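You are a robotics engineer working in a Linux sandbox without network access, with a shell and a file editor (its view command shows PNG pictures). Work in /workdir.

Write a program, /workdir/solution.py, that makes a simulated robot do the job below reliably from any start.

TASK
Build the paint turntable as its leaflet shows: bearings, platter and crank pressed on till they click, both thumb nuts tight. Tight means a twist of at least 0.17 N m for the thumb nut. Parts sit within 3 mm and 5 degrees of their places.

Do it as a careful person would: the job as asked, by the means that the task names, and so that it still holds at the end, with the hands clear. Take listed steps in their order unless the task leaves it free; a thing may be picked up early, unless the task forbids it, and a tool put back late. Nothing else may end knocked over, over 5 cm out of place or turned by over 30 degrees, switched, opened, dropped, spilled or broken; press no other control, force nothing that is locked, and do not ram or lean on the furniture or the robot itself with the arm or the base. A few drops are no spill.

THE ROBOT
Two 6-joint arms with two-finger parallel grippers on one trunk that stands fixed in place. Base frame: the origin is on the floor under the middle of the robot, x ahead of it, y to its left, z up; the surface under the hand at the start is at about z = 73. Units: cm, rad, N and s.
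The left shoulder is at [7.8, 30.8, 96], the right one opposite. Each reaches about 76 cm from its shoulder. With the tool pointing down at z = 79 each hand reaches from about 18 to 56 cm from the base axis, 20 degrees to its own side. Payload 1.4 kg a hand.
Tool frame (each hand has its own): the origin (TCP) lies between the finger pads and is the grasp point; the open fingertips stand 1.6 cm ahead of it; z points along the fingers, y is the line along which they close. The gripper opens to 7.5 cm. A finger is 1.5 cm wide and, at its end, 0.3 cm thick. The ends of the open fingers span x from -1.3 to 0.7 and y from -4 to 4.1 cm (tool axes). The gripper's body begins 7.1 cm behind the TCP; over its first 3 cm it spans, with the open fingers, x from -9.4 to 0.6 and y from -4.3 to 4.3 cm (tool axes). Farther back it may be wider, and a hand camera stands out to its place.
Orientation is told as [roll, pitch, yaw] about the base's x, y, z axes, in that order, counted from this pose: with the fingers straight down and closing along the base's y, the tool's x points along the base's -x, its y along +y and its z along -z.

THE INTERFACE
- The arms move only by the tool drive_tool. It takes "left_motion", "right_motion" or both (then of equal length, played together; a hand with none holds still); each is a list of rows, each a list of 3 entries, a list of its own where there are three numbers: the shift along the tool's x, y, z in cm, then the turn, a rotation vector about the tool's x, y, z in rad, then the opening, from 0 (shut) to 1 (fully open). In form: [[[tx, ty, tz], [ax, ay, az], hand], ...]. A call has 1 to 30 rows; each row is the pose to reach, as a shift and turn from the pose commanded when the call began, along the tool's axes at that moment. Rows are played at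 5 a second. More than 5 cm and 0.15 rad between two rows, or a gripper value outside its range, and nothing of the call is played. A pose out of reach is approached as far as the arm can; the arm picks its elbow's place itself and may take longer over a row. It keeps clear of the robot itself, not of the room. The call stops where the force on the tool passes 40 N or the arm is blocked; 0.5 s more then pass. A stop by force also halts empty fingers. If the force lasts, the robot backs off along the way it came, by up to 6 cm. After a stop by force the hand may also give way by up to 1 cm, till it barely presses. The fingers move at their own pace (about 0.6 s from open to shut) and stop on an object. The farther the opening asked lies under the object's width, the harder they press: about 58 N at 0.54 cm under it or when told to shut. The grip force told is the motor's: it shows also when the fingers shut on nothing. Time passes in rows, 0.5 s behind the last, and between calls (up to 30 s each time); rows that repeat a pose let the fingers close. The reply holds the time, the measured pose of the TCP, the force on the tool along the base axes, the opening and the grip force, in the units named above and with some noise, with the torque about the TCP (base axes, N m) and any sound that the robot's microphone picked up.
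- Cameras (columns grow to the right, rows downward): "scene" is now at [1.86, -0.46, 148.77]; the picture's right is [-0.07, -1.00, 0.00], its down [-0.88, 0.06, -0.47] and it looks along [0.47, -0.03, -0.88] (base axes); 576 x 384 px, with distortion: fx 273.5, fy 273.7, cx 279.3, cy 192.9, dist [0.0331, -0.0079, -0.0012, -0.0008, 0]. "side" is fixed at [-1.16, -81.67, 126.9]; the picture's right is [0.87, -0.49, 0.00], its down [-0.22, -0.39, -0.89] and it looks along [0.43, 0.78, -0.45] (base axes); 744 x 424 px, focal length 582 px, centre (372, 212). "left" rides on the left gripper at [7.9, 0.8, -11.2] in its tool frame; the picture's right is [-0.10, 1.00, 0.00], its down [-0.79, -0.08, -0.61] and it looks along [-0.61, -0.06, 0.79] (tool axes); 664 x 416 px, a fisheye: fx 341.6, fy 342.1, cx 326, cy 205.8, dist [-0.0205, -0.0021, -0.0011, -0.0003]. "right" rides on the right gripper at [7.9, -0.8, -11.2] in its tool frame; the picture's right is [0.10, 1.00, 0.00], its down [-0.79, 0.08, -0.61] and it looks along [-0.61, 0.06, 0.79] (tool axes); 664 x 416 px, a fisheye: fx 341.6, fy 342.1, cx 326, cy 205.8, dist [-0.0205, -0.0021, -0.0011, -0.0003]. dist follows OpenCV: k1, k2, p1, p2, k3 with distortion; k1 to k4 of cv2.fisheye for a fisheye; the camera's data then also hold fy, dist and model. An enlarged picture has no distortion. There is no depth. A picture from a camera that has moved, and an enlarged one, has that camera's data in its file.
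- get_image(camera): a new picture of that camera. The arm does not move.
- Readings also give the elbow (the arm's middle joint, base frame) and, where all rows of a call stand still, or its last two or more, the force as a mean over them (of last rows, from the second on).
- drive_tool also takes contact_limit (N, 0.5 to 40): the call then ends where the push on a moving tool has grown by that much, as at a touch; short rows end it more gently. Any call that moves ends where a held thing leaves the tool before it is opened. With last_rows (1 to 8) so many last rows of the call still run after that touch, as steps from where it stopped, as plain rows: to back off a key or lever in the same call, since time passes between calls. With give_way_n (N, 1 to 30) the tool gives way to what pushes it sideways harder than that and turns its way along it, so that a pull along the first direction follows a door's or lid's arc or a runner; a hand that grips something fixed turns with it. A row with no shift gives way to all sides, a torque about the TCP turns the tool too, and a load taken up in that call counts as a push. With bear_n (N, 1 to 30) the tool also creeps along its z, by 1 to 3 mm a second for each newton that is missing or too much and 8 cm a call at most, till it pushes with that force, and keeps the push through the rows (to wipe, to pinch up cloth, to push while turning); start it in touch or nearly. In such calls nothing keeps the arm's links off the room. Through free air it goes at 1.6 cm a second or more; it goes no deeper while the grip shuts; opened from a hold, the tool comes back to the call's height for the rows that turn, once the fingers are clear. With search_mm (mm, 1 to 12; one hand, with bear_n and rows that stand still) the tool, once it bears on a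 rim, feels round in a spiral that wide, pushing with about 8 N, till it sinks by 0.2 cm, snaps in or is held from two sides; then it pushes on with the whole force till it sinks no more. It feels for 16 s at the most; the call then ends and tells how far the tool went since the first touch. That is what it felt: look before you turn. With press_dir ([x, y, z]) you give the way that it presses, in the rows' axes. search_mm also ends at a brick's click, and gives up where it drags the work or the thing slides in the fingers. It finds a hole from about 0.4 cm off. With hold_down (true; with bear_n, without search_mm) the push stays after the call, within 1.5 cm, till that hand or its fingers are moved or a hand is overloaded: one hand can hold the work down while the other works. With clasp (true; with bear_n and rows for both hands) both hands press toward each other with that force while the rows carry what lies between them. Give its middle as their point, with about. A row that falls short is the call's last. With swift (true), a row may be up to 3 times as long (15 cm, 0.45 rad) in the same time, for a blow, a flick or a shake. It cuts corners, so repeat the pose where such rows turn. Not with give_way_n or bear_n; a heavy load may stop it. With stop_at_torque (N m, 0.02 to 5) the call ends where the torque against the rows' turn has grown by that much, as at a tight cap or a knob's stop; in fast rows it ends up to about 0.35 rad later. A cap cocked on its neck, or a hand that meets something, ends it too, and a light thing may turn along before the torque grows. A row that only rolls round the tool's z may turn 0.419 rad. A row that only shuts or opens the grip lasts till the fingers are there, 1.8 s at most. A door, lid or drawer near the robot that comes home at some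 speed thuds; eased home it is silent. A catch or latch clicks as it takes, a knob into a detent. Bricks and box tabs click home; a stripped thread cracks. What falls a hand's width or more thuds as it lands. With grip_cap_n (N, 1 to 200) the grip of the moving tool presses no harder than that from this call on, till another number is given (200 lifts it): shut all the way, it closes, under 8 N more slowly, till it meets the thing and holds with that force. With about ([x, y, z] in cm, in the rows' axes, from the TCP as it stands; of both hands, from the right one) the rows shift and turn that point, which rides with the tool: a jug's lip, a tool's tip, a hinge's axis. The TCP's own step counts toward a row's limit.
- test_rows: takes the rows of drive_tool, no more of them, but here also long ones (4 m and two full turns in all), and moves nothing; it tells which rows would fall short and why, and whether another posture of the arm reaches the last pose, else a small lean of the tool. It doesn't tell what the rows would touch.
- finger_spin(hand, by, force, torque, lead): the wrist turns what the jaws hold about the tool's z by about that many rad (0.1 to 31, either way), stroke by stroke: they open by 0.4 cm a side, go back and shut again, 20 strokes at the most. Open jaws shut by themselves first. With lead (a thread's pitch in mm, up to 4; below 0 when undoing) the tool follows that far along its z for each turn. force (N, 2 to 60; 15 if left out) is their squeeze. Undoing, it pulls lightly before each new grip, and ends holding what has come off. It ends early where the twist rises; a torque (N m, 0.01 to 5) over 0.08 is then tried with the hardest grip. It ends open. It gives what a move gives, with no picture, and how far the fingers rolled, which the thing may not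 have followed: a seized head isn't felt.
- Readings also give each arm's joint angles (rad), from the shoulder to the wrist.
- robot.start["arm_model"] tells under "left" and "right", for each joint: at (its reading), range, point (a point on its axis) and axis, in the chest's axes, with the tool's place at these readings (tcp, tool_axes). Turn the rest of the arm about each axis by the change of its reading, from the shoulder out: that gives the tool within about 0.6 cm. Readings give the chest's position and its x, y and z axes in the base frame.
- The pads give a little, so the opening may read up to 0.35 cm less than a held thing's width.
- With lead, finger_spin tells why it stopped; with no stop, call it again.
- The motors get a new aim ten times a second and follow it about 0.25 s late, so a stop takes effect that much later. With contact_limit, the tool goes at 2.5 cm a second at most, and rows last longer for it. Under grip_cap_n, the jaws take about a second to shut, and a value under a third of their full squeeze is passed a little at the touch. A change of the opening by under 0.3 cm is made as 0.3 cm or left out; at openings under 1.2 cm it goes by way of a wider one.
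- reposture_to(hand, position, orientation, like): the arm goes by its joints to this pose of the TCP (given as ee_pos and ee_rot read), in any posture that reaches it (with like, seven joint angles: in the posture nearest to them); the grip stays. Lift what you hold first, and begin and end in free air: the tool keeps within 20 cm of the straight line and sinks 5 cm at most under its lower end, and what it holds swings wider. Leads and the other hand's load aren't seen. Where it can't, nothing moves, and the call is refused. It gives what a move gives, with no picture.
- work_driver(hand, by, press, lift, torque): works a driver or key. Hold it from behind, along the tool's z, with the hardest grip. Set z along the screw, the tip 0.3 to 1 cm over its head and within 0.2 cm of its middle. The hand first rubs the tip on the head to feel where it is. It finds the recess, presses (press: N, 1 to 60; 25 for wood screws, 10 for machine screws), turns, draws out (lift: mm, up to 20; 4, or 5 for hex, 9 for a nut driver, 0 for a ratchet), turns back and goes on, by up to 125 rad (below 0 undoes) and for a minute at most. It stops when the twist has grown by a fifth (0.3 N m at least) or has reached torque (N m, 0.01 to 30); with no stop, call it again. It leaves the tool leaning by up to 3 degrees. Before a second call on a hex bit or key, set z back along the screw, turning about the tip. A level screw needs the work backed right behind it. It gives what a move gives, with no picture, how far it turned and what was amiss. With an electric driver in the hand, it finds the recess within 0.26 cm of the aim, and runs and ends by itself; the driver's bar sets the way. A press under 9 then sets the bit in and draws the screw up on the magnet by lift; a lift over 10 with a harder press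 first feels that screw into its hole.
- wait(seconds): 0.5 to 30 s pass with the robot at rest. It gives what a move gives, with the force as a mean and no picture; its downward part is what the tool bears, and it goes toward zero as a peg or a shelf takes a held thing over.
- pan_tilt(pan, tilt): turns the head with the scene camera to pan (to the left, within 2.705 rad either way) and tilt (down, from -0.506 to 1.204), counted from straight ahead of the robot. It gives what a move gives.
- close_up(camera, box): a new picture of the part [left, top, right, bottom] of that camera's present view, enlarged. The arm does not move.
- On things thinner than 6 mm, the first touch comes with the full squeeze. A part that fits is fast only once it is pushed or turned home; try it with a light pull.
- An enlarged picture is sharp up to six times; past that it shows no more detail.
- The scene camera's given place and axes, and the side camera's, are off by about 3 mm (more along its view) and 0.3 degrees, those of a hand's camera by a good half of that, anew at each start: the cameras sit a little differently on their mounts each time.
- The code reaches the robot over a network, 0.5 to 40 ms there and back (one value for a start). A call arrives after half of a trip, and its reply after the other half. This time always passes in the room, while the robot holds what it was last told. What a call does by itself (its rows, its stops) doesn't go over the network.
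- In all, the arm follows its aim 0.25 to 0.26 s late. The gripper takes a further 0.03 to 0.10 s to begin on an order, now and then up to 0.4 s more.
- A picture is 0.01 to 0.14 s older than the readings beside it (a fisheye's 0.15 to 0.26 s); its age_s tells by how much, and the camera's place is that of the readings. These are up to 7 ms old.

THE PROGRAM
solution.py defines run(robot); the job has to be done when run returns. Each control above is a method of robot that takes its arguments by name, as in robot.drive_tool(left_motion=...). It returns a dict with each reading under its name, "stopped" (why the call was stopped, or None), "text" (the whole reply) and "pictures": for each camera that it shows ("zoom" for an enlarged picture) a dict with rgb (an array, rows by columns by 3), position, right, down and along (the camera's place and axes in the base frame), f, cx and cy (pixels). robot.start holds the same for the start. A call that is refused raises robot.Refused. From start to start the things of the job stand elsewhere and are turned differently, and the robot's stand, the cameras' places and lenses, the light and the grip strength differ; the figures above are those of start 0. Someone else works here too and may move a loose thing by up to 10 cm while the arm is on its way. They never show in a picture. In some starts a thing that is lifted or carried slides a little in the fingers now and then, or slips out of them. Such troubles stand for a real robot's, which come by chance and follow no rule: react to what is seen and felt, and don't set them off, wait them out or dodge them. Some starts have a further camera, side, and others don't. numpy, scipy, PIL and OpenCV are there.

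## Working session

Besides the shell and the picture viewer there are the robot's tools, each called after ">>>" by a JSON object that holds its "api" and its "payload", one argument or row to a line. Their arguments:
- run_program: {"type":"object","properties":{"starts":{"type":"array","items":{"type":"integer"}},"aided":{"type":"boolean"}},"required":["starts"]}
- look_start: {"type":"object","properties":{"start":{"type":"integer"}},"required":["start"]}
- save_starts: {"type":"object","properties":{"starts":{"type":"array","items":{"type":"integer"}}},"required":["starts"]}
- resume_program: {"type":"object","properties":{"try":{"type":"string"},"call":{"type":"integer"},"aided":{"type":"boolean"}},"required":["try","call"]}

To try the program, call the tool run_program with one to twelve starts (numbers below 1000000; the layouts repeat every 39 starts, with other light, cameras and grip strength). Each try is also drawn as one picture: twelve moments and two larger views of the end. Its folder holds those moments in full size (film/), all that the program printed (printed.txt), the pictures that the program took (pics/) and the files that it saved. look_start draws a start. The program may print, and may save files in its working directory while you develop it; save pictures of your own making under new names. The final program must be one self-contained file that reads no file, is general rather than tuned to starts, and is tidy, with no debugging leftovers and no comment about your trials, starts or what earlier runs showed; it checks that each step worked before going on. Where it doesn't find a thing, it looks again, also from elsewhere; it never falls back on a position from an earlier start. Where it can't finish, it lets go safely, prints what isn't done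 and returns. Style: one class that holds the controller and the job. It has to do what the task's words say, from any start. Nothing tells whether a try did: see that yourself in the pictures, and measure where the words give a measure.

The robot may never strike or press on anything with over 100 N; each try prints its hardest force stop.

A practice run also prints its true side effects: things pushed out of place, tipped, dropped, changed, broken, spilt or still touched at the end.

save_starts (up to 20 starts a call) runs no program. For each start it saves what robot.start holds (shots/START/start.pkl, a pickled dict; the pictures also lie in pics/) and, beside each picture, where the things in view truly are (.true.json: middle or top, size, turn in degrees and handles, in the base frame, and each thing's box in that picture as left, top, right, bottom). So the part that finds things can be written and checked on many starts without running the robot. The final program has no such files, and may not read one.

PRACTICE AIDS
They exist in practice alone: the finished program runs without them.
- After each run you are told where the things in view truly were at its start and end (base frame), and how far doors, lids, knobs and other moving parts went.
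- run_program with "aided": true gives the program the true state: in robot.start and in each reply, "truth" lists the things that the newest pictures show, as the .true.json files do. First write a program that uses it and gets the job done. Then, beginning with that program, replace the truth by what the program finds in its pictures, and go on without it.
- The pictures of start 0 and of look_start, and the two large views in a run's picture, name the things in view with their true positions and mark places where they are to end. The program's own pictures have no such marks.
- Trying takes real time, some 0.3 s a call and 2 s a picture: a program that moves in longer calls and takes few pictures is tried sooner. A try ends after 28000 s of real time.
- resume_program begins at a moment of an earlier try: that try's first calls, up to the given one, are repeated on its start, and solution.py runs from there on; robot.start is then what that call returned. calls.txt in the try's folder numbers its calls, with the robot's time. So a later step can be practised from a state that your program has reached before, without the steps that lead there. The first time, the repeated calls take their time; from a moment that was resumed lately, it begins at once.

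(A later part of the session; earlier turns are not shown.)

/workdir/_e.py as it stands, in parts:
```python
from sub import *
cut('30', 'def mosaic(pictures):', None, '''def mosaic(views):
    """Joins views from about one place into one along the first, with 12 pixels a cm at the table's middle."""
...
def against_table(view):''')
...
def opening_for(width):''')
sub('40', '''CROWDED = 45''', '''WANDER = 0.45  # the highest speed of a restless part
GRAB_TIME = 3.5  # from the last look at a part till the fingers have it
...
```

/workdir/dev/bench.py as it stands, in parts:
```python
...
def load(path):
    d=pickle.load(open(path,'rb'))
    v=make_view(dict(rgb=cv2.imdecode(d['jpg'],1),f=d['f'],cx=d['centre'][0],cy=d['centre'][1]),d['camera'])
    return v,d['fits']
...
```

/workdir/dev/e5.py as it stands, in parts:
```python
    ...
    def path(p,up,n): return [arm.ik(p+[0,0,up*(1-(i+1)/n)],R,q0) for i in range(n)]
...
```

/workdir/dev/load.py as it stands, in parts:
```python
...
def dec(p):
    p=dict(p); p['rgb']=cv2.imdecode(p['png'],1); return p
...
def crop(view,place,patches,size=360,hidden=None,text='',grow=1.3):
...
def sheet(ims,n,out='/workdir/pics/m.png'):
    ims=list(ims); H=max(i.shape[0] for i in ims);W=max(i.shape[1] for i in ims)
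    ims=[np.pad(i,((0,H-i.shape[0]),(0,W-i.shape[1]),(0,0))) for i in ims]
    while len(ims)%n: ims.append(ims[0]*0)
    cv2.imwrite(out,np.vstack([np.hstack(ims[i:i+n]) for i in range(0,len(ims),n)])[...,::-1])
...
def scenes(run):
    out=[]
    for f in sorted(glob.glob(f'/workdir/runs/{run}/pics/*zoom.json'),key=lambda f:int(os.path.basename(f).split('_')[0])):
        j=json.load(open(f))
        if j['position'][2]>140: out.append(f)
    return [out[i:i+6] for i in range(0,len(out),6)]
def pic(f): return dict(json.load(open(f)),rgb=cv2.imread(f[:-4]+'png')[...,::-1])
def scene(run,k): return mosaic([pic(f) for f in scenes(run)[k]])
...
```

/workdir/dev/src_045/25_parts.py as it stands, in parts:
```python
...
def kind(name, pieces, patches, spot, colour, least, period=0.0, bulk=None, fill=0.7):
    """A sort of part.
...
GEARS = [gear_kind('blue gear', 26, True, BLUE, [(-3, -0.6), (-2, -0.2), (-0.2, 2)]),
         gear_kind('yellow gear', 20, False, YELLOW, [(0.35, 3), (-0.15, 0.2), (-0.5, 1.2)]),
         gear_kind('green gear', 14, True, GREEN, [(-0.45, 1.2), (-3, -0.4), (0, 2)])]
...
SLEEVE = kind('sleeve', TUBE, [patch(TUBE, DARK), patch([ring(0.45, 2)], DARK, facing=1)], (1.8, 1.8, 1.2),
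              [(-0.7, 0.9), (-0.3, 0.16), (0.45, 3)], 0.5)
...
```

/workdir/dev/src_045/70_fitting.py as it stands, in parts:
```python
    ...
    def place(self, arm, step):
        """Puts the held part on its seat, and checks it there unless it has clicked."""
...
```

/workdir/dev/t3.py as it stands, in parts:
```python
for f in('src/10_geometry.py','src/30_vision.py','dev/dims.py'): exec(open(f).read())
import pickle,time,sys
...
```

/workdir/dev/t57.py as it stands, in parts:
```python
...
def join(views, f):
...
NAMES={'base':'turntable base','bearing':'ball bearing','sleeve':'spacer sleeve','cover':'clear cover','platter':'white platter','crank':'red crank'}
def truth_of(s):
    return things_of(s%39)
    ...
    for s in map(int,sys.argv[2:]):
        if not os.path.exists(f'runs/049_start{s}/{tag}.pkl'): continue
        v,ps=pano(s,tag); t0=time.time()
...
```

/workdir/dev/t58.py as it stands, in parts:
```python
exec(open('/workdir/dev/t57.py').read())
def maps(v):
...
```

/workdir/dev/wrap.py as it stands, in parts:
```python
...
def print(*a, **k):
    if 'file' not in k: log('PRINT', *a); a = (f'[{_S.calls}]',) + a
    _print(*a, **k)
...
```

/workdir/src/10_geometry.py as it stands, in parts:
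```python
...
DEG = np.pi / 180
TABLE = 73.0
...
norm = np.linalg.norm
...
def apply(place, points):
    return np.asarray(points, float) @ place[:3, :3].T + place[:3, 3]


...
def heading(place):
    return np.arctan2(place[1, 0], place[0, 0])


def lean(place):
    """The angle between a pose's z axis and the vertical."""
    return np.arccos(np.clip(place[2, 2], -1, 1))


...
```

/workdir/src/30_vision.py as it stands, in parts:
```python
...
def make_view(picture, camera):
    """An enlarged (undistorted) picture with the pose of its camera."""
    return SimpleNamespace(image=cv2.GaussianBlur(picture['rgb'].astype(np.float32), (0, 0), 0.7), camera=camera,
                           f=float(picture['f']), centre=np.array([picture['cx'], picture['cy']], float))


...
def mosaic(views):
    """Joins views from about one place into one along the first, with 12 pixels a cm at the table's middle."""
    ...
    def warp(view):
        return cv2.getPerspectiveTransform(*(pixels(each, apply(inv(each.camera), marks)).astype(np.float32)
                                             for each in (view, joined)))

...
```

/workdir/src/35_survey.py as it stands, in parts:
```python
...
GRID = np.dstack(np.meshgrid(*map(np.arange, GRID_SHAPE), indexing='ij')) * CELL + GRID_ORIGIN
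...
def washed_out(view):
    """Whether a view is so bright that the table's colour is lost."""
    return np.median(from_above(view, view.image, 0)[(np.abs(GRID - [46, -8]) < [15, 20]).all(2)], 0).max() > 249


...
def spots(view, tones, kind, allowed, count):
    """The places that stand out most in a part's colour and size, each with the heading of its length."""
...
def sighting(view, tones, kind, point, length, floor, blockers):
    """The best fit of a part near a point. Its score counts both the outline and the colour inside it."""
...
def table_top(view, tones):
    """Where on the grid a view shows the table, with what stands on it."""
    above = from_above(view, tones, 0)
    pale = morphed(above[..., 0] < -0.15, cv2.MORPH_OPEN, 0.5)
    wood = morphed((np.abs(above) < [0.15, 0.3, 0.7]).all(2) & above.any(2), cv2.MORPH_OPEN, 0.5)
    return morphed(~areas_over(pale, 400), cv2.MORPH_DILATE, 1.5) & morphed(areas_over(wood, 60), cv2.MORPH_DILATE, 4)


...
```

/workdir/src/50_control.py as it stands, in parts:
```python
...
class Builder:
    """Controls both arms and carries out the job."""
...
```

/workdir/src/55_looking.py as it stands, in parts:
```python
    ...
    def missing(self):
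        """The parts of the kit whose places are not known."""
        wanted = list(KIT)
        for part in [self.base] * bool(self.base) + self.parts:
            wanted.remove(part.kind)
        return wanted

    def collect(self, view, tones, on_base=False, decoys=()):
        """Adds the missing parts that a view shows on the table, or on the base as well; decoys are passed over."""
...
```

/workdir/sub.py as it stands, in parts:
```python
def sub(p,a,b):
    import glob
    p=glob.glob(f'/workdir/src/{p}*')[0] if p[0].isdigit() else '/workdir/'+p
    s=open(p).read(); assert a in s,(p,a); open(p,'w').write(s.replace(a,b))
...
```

```bash
cd /workdir; python - <<'EOF'
s=open('_e.py').read()
i=s.index("sub('40', '''CROWDED = 45'''")
s="from sub import *\n"+s[i:].replace("sub('40', '''CROWDED","sub('50', '''CROWDED")
s+='''
sub('30', """        tile = cv2.warpPerspective(np.dstack([view.image, np.outer(rows, columns).astype(np.float32)]), warp(view), size)
""", """        inland = np.outer(rows, columns).astype(np.float32)
        tile = cv2.warpPerspective(np.dstack([view.image, inland]), warp(view), size)
""")
'''
open('_e.py','w').write(s)
EOF
python _e.py; awk 'length>120' src/*.py; sed -i 's/^def scene(run,k): .*/def scene(run,k): return mosaic([make_view(p,camera_of(p)) for p in map(pic,scenes(run)[k])])/' dev/load.py
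cat > dev/t59.py <<'EOF'
exec(open('/workdir/dev/t57.py').read())
old={'np':np}; exec(''.join(open(f'dev/src_045/{n}').read() for n in ('10_geometry.py','20_shapes.py','25_parts.py','30_vision.py')),old)
def report(s,b):
    T=truth_of(s); out=[]
    for p in [b.base]*bool(b.base)+b.parts:
        m=apply(p.place,p.kind.middle); n=NAMES.get(p.kind.name,p.kind.name)
        out.append(min(norm(np.array(t['centre'][:2])-m[:2]) for t in T if t['name']==n))
    return 'n%d mean %.2f max %.1f miss %s'%(len(out),np.mean(out),max(out),','.join(k.name for k in b.missing()))
def found(v):
    b=Builder(SimpleNamespace(start=st,Refused=Exception)); b.collect(v,against_table(v)); return b
if sys.argv[1]=='head':
  for run in sorted(glob.glob('runs/044_start*')+glob.glob('runs/045_start*'))[int(sys.argv[2])::2]:
    run=run[5:]; s=int(run.split('start')[1])
    if s==109: print(s,washed_out(scene(run,0))); continue
    v=scene(run,0)
    print(s,washed_out(v),'| new',report(s,found(v)),'| old',report(s,found(old['mosaic']([pic(f) for f in scenes(run)[0]]))),flush=True)
else:
  for s in (21,60,99,138,177,109,35,0,3,12,7,26):
    tag=sys.argv[1]
    if not os.path.exists(f'runs/049_start{s}/{tag}.pkl'): continue
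    v=mosaic([make_view(dec(p),p['camera']) for p in pickle.load(open(f'runs/049_start{s}/{tag}.pkl','rb'))]); b=found(v)
    print(tag,s,v.image.shape,report(s,b),'base',b.base and b.base.place[:2,3],b.base and round(heading(b.base.place)/DEG,1),[(t['centre'][:2],t['yaw']) for t in truth_of(s) if 'base' in t['name']],flush=True)
EOF
(python dev/t59.py head 0 > /tmp/a.txt 2>&1 & python dev/t59.py head 1 > /tmp/b.txt 2>&1; wait); cat /tmp/a.txt /tmp/b.txt; (python dev/t59.py raw > /tmp/a.txt 2>&1 & python dev/t59.py cal > /tmp/b.txt 2>&1; wait); cat /tmp/a.txt /tmp/b.txt
```

```text
106 False | new n14 mean 0.36 max 0.5 miss  | old n14 mean 0.36 max 0.5 miss 
63 False | new n14 mean 0.27 max 0.6 miss  | old n14 mean 0.27 max 0.6 miss 
66 False | new n14 mean 0.28 max 0.4 miss  | old n14 mean 0.27 max 0.4 miss 
86 False | new n14 mean 0.47 max 0.6 miss  | old n14 mean 0.48 max 0.6 miss 
88 False | new n14 mean 0.46 max 0.5 miss  | old n14 mean 0.46 max 0.5 miss 
92 False | new n14 mean 0.58 max 0.8 miss  | old n14 mean 0.58 max 0.8 miss 
103 False | new n14 mean 0.55 max 1.0 miss  | old n14 mean 0.55 max 1.0 miss 
115 False | new n14 mean 0.35 max 0.5 miss  | old n14 mean 0.35 max 0.5 miss 
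69 False | new n13 mean 0.62 max 0.7 miss yellow gear | old n14 mean 0.61 max 0.7 miss 
78 False | new n13 mean 0.64 max 0.9 miss bearing | old n13 mean 0.64 max 0.9 miss bearing
80 False | new n14 mean 0.25 max 0.7 miss  | old n14 mean 0.25 max 0.7 miss 
82 False | new n13 mean 0.41 max 0.7 miss bearing | old n13 mean 0.41 max 0.7 miss bearing
61 False | new n14 mean 0.38 max 0.5 miss  | old n14 mean 0.38 max 0.5 miss 
64 False | new n14 mean 0.43 max 0.8 miss  | old n14 mean 0.43 max 0.8 miss 
68 False | new n14 mean 0.23 max 0.4 miss  | old n14 mean 0.23 max 0.3 miss 
87 False | new n14 mean 0.58 max 0.8 miss  | old n14 mean 0.58 max 0.8 miss 
89 False | new n14 mean 0.21 max 0.5 miss  | old n14 mean 0.21 max 0.4 miss 
94 False | new n13 mean 0.51 max 0.7 miss bearing | old n13 mean 0.51 max 0.7 miss bearing
109 True
133 False | new n13 mean 0.39 max 0.6 miss bearing | old n13 mean 0.40 max 0.6 miss bearing
71 False | new n14 mean 0.78 max 1.0 miss  | old n14 mean 0.78 max 1.0 miss 
79 False | new n14 mean 0.44 max 0.9 miss  | old n14 mean 0.44 max 0.8 miss 
81 False | new n13 mean 0.55 max 0.7 miss bearing | old n13 mean 0.55 max 0.7 miss bearing
99 False | new n14 mean 0.25 max 0.4 miss  | old n14 mean 0.25 max 0.4 miss 
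raw 21 (1186, 1641, 3) n13 mean 6.82 max 61.7 miss bearing base [43.57 -7.44] -104.4 [([46.6, -5.8], -107.0)]
raw 60 (1180, 1640, 3) n13 mean 2.52 max 5.6 miss bearing base [43.95 -7.8 ] -104.5 [([46.6, -5.8], -107.0)]
raw 99 (1187, 1632, 3) n12 mean 2.43 max 5.3 miss bearing,thumb nut base [43.96 -7.14] -103.9 [([46.6, -5.8], -107.0)]
raw 138 (1187, 1639, 3) n14 mean 2.72 max 6.8 miss  base [43.8  -7.38] -104.1 [([46.6, -5.8], -107.0)]
raw 177 (1173, 1631, 3) n12 mean 2.74 max 6.9 miss bearing,thumb nut base [43.77 -7.76] -104.6 [([46.6, -5.8], -107.0)]
raw 109 (1181, 1639, 3) n14 mean 2.03 max 3.6 miss  base [46.51 -4.22] -89.3 [([48.5, -4.3], -90.0)]
raw 35 (1178, 1641, 3) n14 mean 1.58 max 2.1 miss  base [ 49.73 -16.57] 115.9 [([49.2, -17.8], 115.0)]
raw 0 (1182, 1630, 3) n12 mean 1.85 max 2.3 miss bearing,sleeve base [ 36.73 -16.1 ] -82.2 [([36.1, -17.4], -84.0)]
raw 3 (1178, 1647, 3) n12 mean 5.06 max 9.3 miss bearing,bearing base [48.17 -9.42] -86.6 [([46.4, -12.9], -88.0)]
raw 12 (1176, 1643, 3) n14 mean 7.00 max 43.4 miss  base [38.1  -7.84] -85.0 [([36.6, -10.3], -84.0)]
raw 7 (1183, 1625, 3) n12 mean 1.08 max 2.8 miss sleeve,sleeve base [ 39.14 -12.01] -87.6 [([38.5, -12.3], -91.0)]
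raw 26 (1166, 1637, 3) n13 mean 1.15 max 1.9 miss crank base [35.99 -0.97] 86.9 [([37.0, -0.3], 89.0)]
cal 21 (1174, 1635, 3) n14 mean 0.49 max 0.9 miss  base [46.17 -6.22] -106.1 [([46.6, -5.8], -107.0)]
cal 60 (1176, 1639, 3) n13 mean 1.20 max 1.5 miss thumb nut base [45.7  -6.73] -106.7 [([46.6, -5.8], -107.0)]
cal 99 (1189, 1640, 3) n14 mean 0.42 max 0.7 miss  base [46.41 -6.17] -106.4 [([46.6, -5.8], -107.0)]
cal 138 (1179, 1637, 3) n13 mean 0.93 max 1.3 miss thumb nut base [45.89 -6.48] -106.5 [([46.6, -5.8], -107.0)]
cal 177 (1160, 1635, 3) n14 mean 0.61 max 0.9 miss  base [46.27 -6.38] -106.6 [([46.6, -5.8], -107.0)]
cal 35 (1172, 1637, 3) n14 mean 0.60 max 1.2 miss  base [ 49.36 -17.31] 115.1 [([49.2, -17.8], 115.0)]
cal 0 (1155, 1641, 3) n11 mean 0.46 max 0.9 miss bearing,sleeve,sleeve base [ 36.03 -17.62] -84.1 [([36.1, -17.4], -84.0)]
cal 3 (1157, 1644, 3) n13 mean 0.94 max 1.6 miss bearing base [ 47.12 -12.84] -88.1 [([46.4, -12.9], -88.0)]
cal 12 (1176, 1639, 3) n14 mean 0.66 max 1.2 miss  base [36.68 -9.82] -83.7 [([36.6, -10.3], -84.0)]
cal 7 (1173, 1642, 3) n12 mean 0.36 max 0.6 miss sleeve,sleeve base [ 38.47 -12.53] -90.9 [([38.5, -12.3], -91.0)]
cal 26 (1158, 1638, 3) n14 mean 0.52 max 1.0 miss  base [37.23 -0.68] 89.3 [([37.0, -0.3], 89.0)]
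```

```bash
cd /workdir; cat > dev/t60.py <<'EOF'
sys_argv=None
exec(open('/workdir/dev/t57.py').read())
old={'np':np}; exec(''.join(open(f'dev/src_045/{n}').read() for n in ('10_geometry.py','20_shapes.py','25_parts.py','30_vision.py')),old)
run='045_start69'
T=[t for t in truth_of(69) if 'yellow' in t['name']][0]; print(T)
ims=[]
for v in (scene(run,0),old['mosaic']([pic(f) for f in scenes(run)[0]])):
    tones=against_table(v); kind=GEARS[1]
    allowed=table_top(v,tones)&(np.abs(GRID-[46,-5])<[31,55]).all(2)
    for p,l in spots(v,tones,kind,allowed,6):
        m=sighting(v,tones,kind,p,l,TABLE,[]); print(p,round(m.score,2),m.place[:3,3],round(lean(m.place)/DEG))
        if norm(p[:2]-T['centre'][:2])<2: ims.append(crop(v,m.place,kind.patches,grow=2))
    print()
for s,names in ((0,'sleeve'),(7,'sleeve')):
    v=mosaic([make_view(dec(p),p['camera']) for p in pickle.load(open(f'runs/049_start{s}/cal.pkl','rb'))]); tones=against_table(v)
    for t in truth_of(s):
        if names in t['name']:
            p=np.r_[t['centre'][:2],74.2]; m=sighting(v,tones,SLEEVE,p,0,TABLE,[]); print(s,p,m.score); ims.append(crop(v,m.place,SLEEVE.patches,grow=2.5))
sheet(ims,3)
EOF
python dev/t60.py
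```

```text
{'name': 'yellow gear', 'centre': [52.6, -8.1, 74.6], 'size': [4.4, 4.4, 3.3], 'yaw': -174.0, 'tilt': 29, 'foot_top_z': [72.0, 77.3], 'box': [317, 216, 336, 231]}
[53.25 -8.   74.6 ] 0.34 [53.49 -8.63 73.37] 34
[21.5  6.5 74.6] 0.19 [20.64  5.96 73.19] 30
[ 21.25 -46.5   74.6 ] 0.22 [ 22.56 -46.1   75.16] 90
[ 21.75 -49.    74.6 ] 0.25 [ 23.07 -47.38  75.16] 89
[ 44.   -27.25  74.6 ] 0.1 [ 43.21 -26.88  73.23] 31
[ 44.  -42.5  74.6] 0.11 [ 44.79 -41.68  73.24] 31

[53.25 -8.   74.6 ] 0.39 [53.58 -7.29 73.19] 30
[21.75  6.5  74.6 ] 0.21 [21.07  6.14 73.09] 14
[ 21.25 -46.5   74.6 ] 0.2 [ 22.03 -47.09  73.29] 33
[ 21.75 -49.    74.6 ] 0.27 [ 23.31 -48.    75.16] 89
[ 44.   -27.25  74.6 ] 0.11 [ 43.22 -26.87  73.24] 31
[ 52.25 -19.75  74.6 ] 0.11 [ 51.79 -20.36  73.19] 29

0 [22.4 -0.8 74.2] 0.648800853390493
0 [48.1  0.5 74.2] 0.5258568320127116
7 [27.1  2.3 74.2] 0.6314441069063793
7 [38.5  2.4 74.2] 0.38471106885066064
```

View /workdir/pics/m.png

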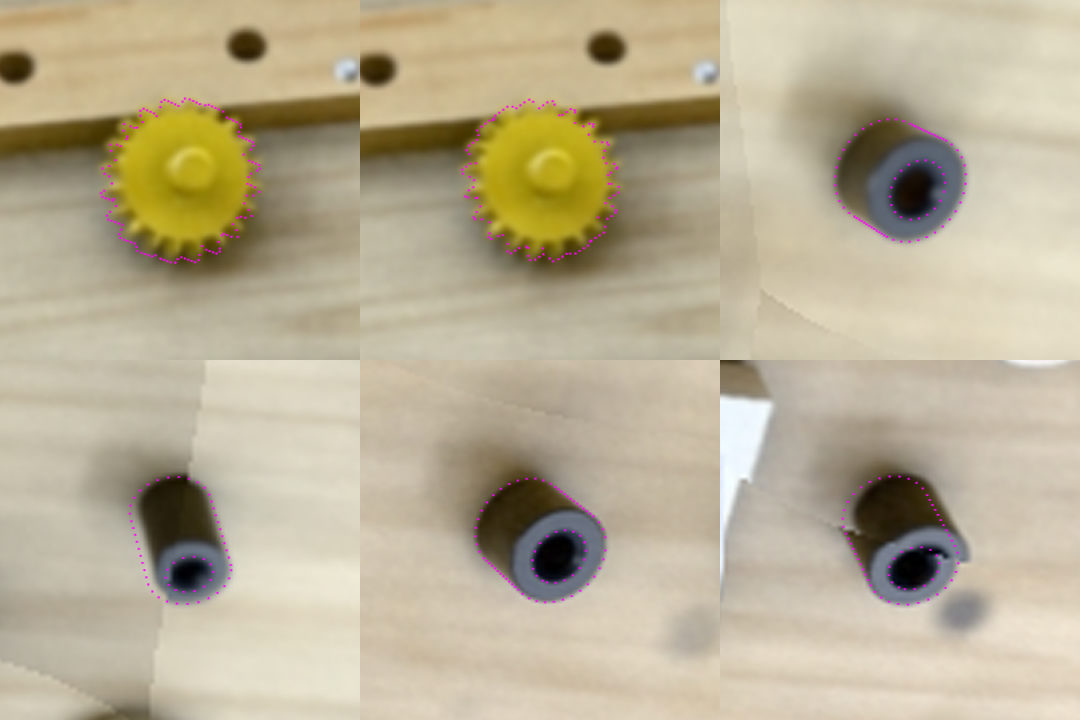

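```bash
cd /workdir && ls && cat mk.sh && wc -l src/* && ls dev | head -100 && cat dev/x9.py && cat dev/x5.py && cat dev/wrap.py
```

```text
__pycache__
_e.py
dev
lg.sh
mk.sh
mont.py
pics
runs
sheet.py
shots
solution.py
src
start0
sub.py
summ.py
summ2.py
#!/bin/sh
# mk.sh [dev script]: builds solution.py from src (with the dev wrapper and script if one is given)
cd /workdir
if [ -n "$1" ]; then cat src/[1-8]*.py dev/wrap.py "$1" > solution.py; else cat src/*.py > solution.py; fi
python -m py_compile solution.py
   187 src/10_geometry.py
    60 src/20_shapes.py
    95 src/25_parts.py
   245 src/30_vision.py
   196 src/35_survey.py
   206 src/40_planning.py
   228 src/50_control.py
   159 src/55_looking.py
   283 src/60_handling.py
    90 src/65_placing.py
   159 src/70_fitting.py
    72 src/75_nuts.py
    79 src/80_job.py
     4 src/90_run.py
  2063 total
006_start12.pkl
006_start31.pkl
a.txt
b.txt
bench.py
bundle.py
c1.py
c2.py
c3.py
c4.py
c5.py
c6.py
c7.py
c8.py
c9.py
dims.py
e1.py
e2.py
e3.py
e4.py
e5.py
e6.py
e7.py
e8.py
kin0.py
lib0.py
load.py
nutc0.pkl
nutc1.pkl
nutr0.pkl
nutr1.pkl
nuts.sh
sol_040.py
src_040
src_041
src_042
src_043
src_044
src_045
src_ctx4
src_ctx5
src_ctx6
src_ctx7
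src_ctx8
src_pre_tidy
stat.py
sv0.pkl
sv1.pkl
sv10.pkl
sv11.pkl
sv12.pkl
sv2.pkl
sv21.pkl
sv3.pkl
sv4.pkl
sv5.pkl
sv6.pkl
sv7.pkl
sv8.pkl
sv9.pkl
t1.py
t10.py
t11.py
t12.py
t13.py
t14.py
t15.py
t16.py
t17.py
t18.py
t19.py
t2.py
t20.py
t21.py
t22.py
t23.py
t24.py
t25.py
t26.py
t27.py
t28.py
t29.py
t3.py
t30.py
t31.py
t32.py
t33.py
t34.py
t35.py
t36.py
t37.py
t38.py
t39.py
t4.py
t40.py
t41.py
t42.py
t43.py
t44.py
t45.py
def panorama(b, tag):
    arm, out = b.arms[0], []
    for tilt in (-0.05, 0.3, 0.62):
        b.hover(arm, tool_pose((18, -14, 111), 0, tilt) @ pose(-arm.mount[:3, 3]), 0, opening=7.5)
        b.settle(arm)
        for left in (50, 230, 410):
            p = dict(b.robot.close_up(camera='right', box=[left, 5, left + 195, 155])['pictures']['zoom'])
            p['png'] = cv2.imencode('.png', p.pop('rgb'))[1]
            out.append(dict(p, camera=b.tool_of(arm) @ arm.mount, read=arm.read.copy()))
    pickle.dump(out, open(tag + '.pkl', 'wb'))
def track(b, arm, part, n):
    for k in range(n):
        try: b.see_part(arm, part, 1.0)
        except Setback: log('lost'); return
        z = part.place[:3, 2]; m = apply(part.place, [0, 0, 1.58])
        log('TRACK', m, 'lean', round(lean(part.place) / DEG), 'toward', round(np.arctan2(z[1], z[0]) / DEG), 'teeth', round(heading(inv(swung(part.place)) @ part.place) / DEG))
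        if k < n - 1: b.take_readings(b.robot.wait(seconds=1.0))
def run(robot):
    try:
        b = Builder(_Robot(robot)); b.step = b.steps[5]
        panorama(b, 'raw')
        try: b.prepare()
        except Setback: return
        panorama(b, 'cal'); b.survey(); checkpoint(b)
        gear = b.loose(GEARS[2])[0]
        if not overturned(gear): return
        for _ in range(3):
            plan = b.plan(gear)
            if b.pick(plan): break
        arm = plan.arm
        for rep in range(4):
            tool = b.plan_put_down(arm, None) if rep == 0 else pose(tool[:3, 3]) @ spin(0.0) @ pose(-tool[:3, 3]) @ tool
            if rep:
                tool = pose(turn=twist(first)[3:]); tool[:3, 3] = first[:3, 3]
                tool[2, 3] += TABLE - apply(tool @ arm.grip, gear.kind.corners)[:, 2].min(); tool = off_table(tool, arm.span + 1)[0]
            else: first = tool
            b.hover(arm, tool, 4); b.glide(arm, lifted(tool, 0.5), 5); b.lower(arm, (b.tool_of(arm) - tool)[2, 3] + 0.2, 1)
            b.let_go(arm); b.relax(arm, opening_for(arm.span) + 0.6, 2)
            z = gear.place[:3, 2]; log('RELEASED', apply(gear.place, [0, 0, 1.58]), 'lean', round(lean(gear.place) / DEG), 'toward', round(np.arctan2(z[1], z[0]) / DEG))
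            b.rise(arm, 1.5)
            track(b, arm, gear, 4)
            middle = apply(gear.place, [0, 0, 1.58]); now = b.tool_of(arm)
            again = off_table(pose(middle - apply(now, PAD - 0.2 * UP)) @ now, 4.5)[0]
            b.glide(arm, again, 8); b.relax(arm, 0, 3); log('REGRIP', arm.width)
            if abs(arm.width - arm.span) > 0.45: b.relax(arm, 6, 3); b.rise(arm); break
            arm.held = gear; arm.grip = squared(gear.kind, inv(b.tool_of(arm)) @ gear.place, np.array([0, 0, 1.58]))
            b.rise(arm); b.see_grip(arm, b.look(arm, apply(b.tool_of(arm) @ arm.grip, gear.kind.middle), 3.6), 1)
    except Exception: log(traceback.format_exc()); raise
def run(robot):
    t0 = time.time()
    try: Builder(_Robot(robot)).build()
    except Exception: log(traceback.format_exc()); raise
    finally: log('real', round(time.time() - t0), 'cpu', round(time.process_time()), 'rss', __import__('resource').getrusage(0).ru_maxrss // 1000)


# ======================= dev wrapper =======================
import pickle, os, sys, time, traceback, functools
np.set_printoptions(precision=2, suppress=True, linewidth=200)
_LOG = open('log.txt', 'w'); _S = SimpleNamespace(calls=0, clock=0, depth=0, b=None, pic=0, view=None, truth=None)
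def log(*a): print(f'[{_S.calls:4d} {_S.clock:6.1f}] ' + ' ' * _S.depth + ' '.join(str(x) for x in a), file=_LOG, flush=True)
class _Robot:
    def __init__(s, r): s.r = r; s.start = r.start; s.Refused = r.Refused
    def __getattr__(s, n):
        f = getattr(s.r, n)
        def g(**k):
            _S.calls += 1; rep = f(**k); _S.clock = rep.get('clock', _S.clock)
            if n != 'close_up': _S.widths = (getattr(_S, 'widths', []) + [(rep.get('right_grip_width'), rep.get('left_grip_width'))])[-4:]
            if rep.get('truth'): _S.truth = rep['truth']
            if n != 'close_up':
                extra = [l for l in rep['text'].split('\n') if l.strip() and not l.startswith(('left_', 'right_', 'clock', 'chest', 'head', 'stops so far', 'right joints allow', 'left joints allow'))]
                if rep.get('stopped') or extra or n not in ('drive_tool', 'wait'): log('  >', n, rep.get('stopped'), ' / '.join(extra)[:400])
            return rep
        return g
def _gam(im): return (255 * (np.clip(im, 0, 255) / 255) ** .8).astype(np.uint8)
_fit = fit
def fit(view, guesses, patches, reach, spread, blockers=()):
    m = _fit(view, guesses, patches, reach, spread, blockers)
    if hasattr(view, 'n'):
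        d = twist(inv(guesses[0]) @ m.place)
        log(f'fit pic{view.n} score {m.score:.2f} n {m.count} d(mm) {d[:3]*10} (deg) {d[3:]/DEG} at {m.place[:3,3]} lean {lean(m.place)/DEG:.1f}')
        mask = np.zeros(view.image.shape[:2], np.uint8)
        for pl, pc in blockers: paint(view, pl, pc, mask)
        for p in pixels(view, outline(view, m.place, patches, mask)[0]):
            cv2.circle(view.drawn, tuple(np.round(p * 16).astype(int)), 10, (255, 0, 255), -1, cv2.LINE_AA, 4)
        cv2.imwrite(f'v{view.n:03d}.jpg', view.drawn[..., ::-1])
        view.fits.append(dict(guesses=guesses, reach=reach, spread=spread, blockers=blockers, patches=patches, place=m.place, score=m.score))
        pickle.dump(dict(jpg=view.jpg, camera=view.camera, f=view.f, centre=view.centre, fits=view.fits), open(f'v{view.n:03d}.pkl', 'wb'))
    return m
_look = Builder.look
def _look2(self, arm, point, radius):
    raw = {}; cu = self.robot.close_up
    class R:
        def close_up(s, **k): r = cu(**k); raw['p'] = r['pictures']['zoom']; return r
        def wait(s, **k): return keep.wait(**k)
    keep = self.robot; self.robot = R()
    try: v = _look(self, arm, point, radius)
    finally: self.robot = keep
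    v.n = _S.calls; v.drawn = _gam(v.image); v.fits = []; v.jpg = cv2.imencode('.jpg', raw['p']['rgb'], [1, 97])[1]
    cv2.imwrite(f'v{v.n:03d}.jpg', v.drawn[..., ::-1])
    return v
Builder.look = _look2
def _short(x):
    if isinstance(x, SimpleNamespace) and hasattr(x, 'width') and hasattr(x, 'cost'): return '%s %s c%.1f w%.1f o%.1f tilt%.0f at %s lean %.0f' % (x.arm.name, x.part.kind.name, x.cost, x.width, x.opening, np.arccos(-x.tool[2, 2]) / DEG, x.part.place[:3, 3], lean(x.part.place) / DEG)
    if isinstance(x, SimpleNamespace) and hasattr(x, 'holds'): return '%s c%.1f n%d tilt%.0f' % (x.arm.name, x.cost, len(x.holds), np.arccos(-x.holds[0][2, 2]) / DEG)
    if isinstance(x, SimpleNamespace): return getattr(x, 'name', None) or getattr(getattr(x, 'kind', None), 'name', None) or 'ns'
    if callable(x): return 'f'
    if isinstance(x, np.ndarray): return str(x[:3, 3]) if x.shape == (4, 4) else str(x) if x.size < 8 else 'arr'
    if isinstance(x, (list, tuple)): return '[' + ','.join(_short(y) for y in x[:3]) + ']'
    return f'{x:.2f}' if isinstance(x, float) else str(x)[:30]
def _trace(name):
    f = getattr(Builder, name)
    def g(self, *a, **k):
        head = name + '(' + ', '.join(_short(x) for x in a if name not in ('observe', 'sink', 'push', 'push_home') or not isinstance(x, np.ndarray)) + ')'; leaf = name in LEAF; c0 = _S.calls
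        if not leaf: log(head)
        _S.depth += 1
        try: r = f(self, *a, **k)
        except Exception as e:
            log('!!', name, type(e).__name__, e, 'w0', getattr(_S, 'widths', '')) if not getattr(e, 'told', 0) else None; e.told = 1; raise
        finally: _S.depth -= 1
        tail = ''
        if a and hasattr(a[0], 'read'):
            arm = a[0]; t = self.tool_of(arm)
            tail = (f"tcp {t[:3,3]} " if name in ('glide', 'travel', 'wiggle', 'anchor', 'lower') else '') + f"w {arm.width} F {self.reply[arm.name+'_wrist_force']}"
            if name == 'close_in': tail += f' d(mm) {(apply(t,PAD)-a[1])*10}'
            if name == 'twist_on': tail += f' tip {apply(t, [0, 0, 1.6]) - a[1]}'
            if name == 'glide': e = twist(inv(a[1]) @ t); tail += f' err(mm) {(t-a[1])[:3,3]*10} deg {e[3:]/DEG}'
            if name == 'nudge': tail += f' pulses {_S.calls-c0} d(mm) {(apply(t,a[1])-a[2])*10} brk {arm.breakaway[3:]/DEG}'
            if name == 'travel': tail += f' q {arm.read/DEG} miss {(arm.read-a[1])/DEG}'
            if name == 'calibrate': tail = f'offset {arm.offset/DEG} mount {arm.mount[:3,3]} origin {arm.origin} base {self.base.place[:3,3]} {heading(self.base.place)/DEG:.1f} fr {arm.friction/DEG} sag {arm.sag/DEG}'
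            if arm.held and self.base and name in ('lower', 'line_up', 'observe', 'sink', 'push'):
                base = r[0] if name in ('line_up', 'observe') else getattr(_S, 'base', self.base.place); _S.base = base
                l = inv(base) @ t @ arm.grip; tail += f' part {l[:3,3]} lean {lean(l)/DEG:.1f} hd {heading(l)/DEG:.1f}'
        if name == 'inspect': tail = f'seat {a[1].part.seat[2,3]:.2f} base {r[:3,3]} {heading(r)/DEG:.1f} w {a[0].width}'; r0, r = r, None
        if name in ('survey', 'collect'): tail = 'missing ' + ','.join(k.name for k in self.missing()) + (f' base {self.base.place[:3,3]} {heading(self.base.place)/DEG:.1f}' if name == 'survey' else '')
        if name == 'carry_out': checkpoint(self)
        if leaf or name in TAIL: log(head if leaf else '=' + name, '' if r is None or name in ('observe', 'line_up') else '-> ' + _short(r), tail)
        return r0 if name == 'inspect' else r
    setattr(Builder, name, g)
LEAF = {'glide', 'nudge', 'travel', 'lower', 'push', 'sink', 'observe', 'plan_strokes', 'twist_on', 'wiggle', 'inspect', 'plan_put_down', 'anchor'}
TAIL = {'calibrate', 'survey', 'collect', 'close_in'}
QUIET = set('listen take_readings tool_of speeds_of play paced follow path_through obstacles heights pushing look assembly set_base check_hold look_at_work see_grip see_base see_part rise scene_view loose fitted relax settle parked park hover own_fingers missing view_from_above nearly_seated seating_costs grip_costs plan put_down_poses stroke persist build prepare see_seat'.split())
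_print = print
def print(*a, **k):
    if 'file' not in k: log('PRINT', *a); a = (f'[{_S.calls}]',) + a
    _print(*a, **k)
for _n in list(vars(Builder)):
    if not _n.startswith('_') and _n not in QUIET and callable(getattr(Builder, _n)): _trace(_n)
_KINDS = {k.name: k for k in KIT}
class _P(pickle.Pickler):
    def persistent_id(s, o): return o.name if any(o is k for k in KIT) else None
class _U(pickle.Unpickler):
    def persistent_load(s, n): return _KINDS[n]
def checkpoint(b):
    d = {k: v for k, v in vars(b).items() if k not in ('robot', 'troubles')}
    d['lenses'] = {n: dict(p, rgb=np.zeros(p['rgb'].shape[:2] + (0,), np.uint8)) for n, p in d['lenses'].items()}
    _P(open(f'ck{_S.calls:04d}.pkl', 'wb')).dump(d); log('CHECKPOINT', _S.calls)
def restore(robot, path):
    b = Builder.__new__(Builder); vars(b).update(_U(open(path, 'rb')).load()); b.robot = _Robot(robot); _S.calls = int(path[-8:-4]); return b
def truth(b, name, arm=None):
    r = b.robot.get_image(camera=(arm or b.arms[0]).name)
    for t in r.get('truth') or []:
        if name in t['name']: log('TRUTH', {k: v for k, v in t.items() if k not in ('box', 'size')})
def where(b, arm, base, tag=''):
    t = b.tool_of(arm); l = inv(base) @ t
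    log(tag, 'tip', apply(l, [0, 0, 1.6]), 'lean', round(180 - lean(l) / DEG, 1), 'F', b.reply[arm.name + '_wrist_force'], 'T', b.reply[arm.name + '_wrist_torque'], 'w', arm.width, 'aim-read', (arm.aim - arm.read) / DEG)
def side(b, point, r=4.0, cam='side'):
    p = b.lenses[cam]; c = apply(inv(camera_of(p)), point); u = np.array([p['cx'], p['cy']]) + p['f'] * c[:2] / c[2]; h = r * p['f'] / c[2]
    z = b.robot.close_up(camera=cam, box=[int(u[0] - 1.5 * h), int(u[1] - h), int(u[0] + 1.5 * h), int(u[1] + h)])['pictures']['zoom']
    cv2.imwrite(f's{_S.calls:03d}.jpg', _gam(z['rgb'])[..., ::-1])
def check(b, arm, base, step):
    v = b.look_at_work(arm); keep = arm.grip.copy(), b.base.place.copy()
    b.see_grip(arm, v, 0.2); base = b.see_base(arm, v, base, 0.4, [0.1, 0.1, 0.1, 0.005, 0.005, 0.005])
    l = inv(base) @ b.tool_of(arm) @ arm.grip; d = l[:3, 3] - [step.seat[0, 3], 0, 0]; ray = (inv(base) @ v.camera)[:3, 3] - l[:3, 3]; ray /= norm(ray)
    log('CHECK', step.kind.name, 'off(mm)', d * 10, 'lean', round(lean(l) / DEG, 1), 'hd', round(heading(l) / DEG, 1), 'ray', ray, 'F', b.reply[arm.name + '_wrist_force'])
    return base
def tour(b, arm, targets, radius=9, dist=19, poses=((0, 0), (-0.9, 0.2), (0.9, 0.2), (0, 0.5), (-1.6, 0), (1.6, 0))):
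    """views for measuring: pickles (jpg, camera, f, centre, tool, width)"""
    out = []; ob = b.obstacles(); ray = np.array([-np.sin(0.3), 0, np.cos(0.3)])
    for c in targets:
        br = np.arctan2(*(c - arm.points[0])[1::-1])
        for sw, tilt in poses:
            for d in (dist, dist + 3, dist + 6, dist + 10):
                t = tool_pose(c, br + sw, tilt) @ pose(-arm.mount[:3, 3] - d * ray); q, room = solve_joints(arm, t, offset=arm.offset); di, h = gaps(ob, t[None], hand_points(7.5))
                if room[0] > .08 and di.min() > 1.5 and h.min() > 4 and platform_gaps(arm, q, hand_points(7.5))[0] > 0.2:
                    b.travel(arm, q[0], 7.5); v = b.look(arm, c, radius)
                    out.append(dict(jpg=v.jpg, camera=v.camera, f=v.f, centre=v.centre, tool=b.tool_of(arm), width=arm.width, target=c)); break
    pickle.dump(dict(views=out, base=b.base.place, parts=[(p.kind.name, p.place, p.seat) for p in b.parts]), open('tour.pkl', 'wb'))
```

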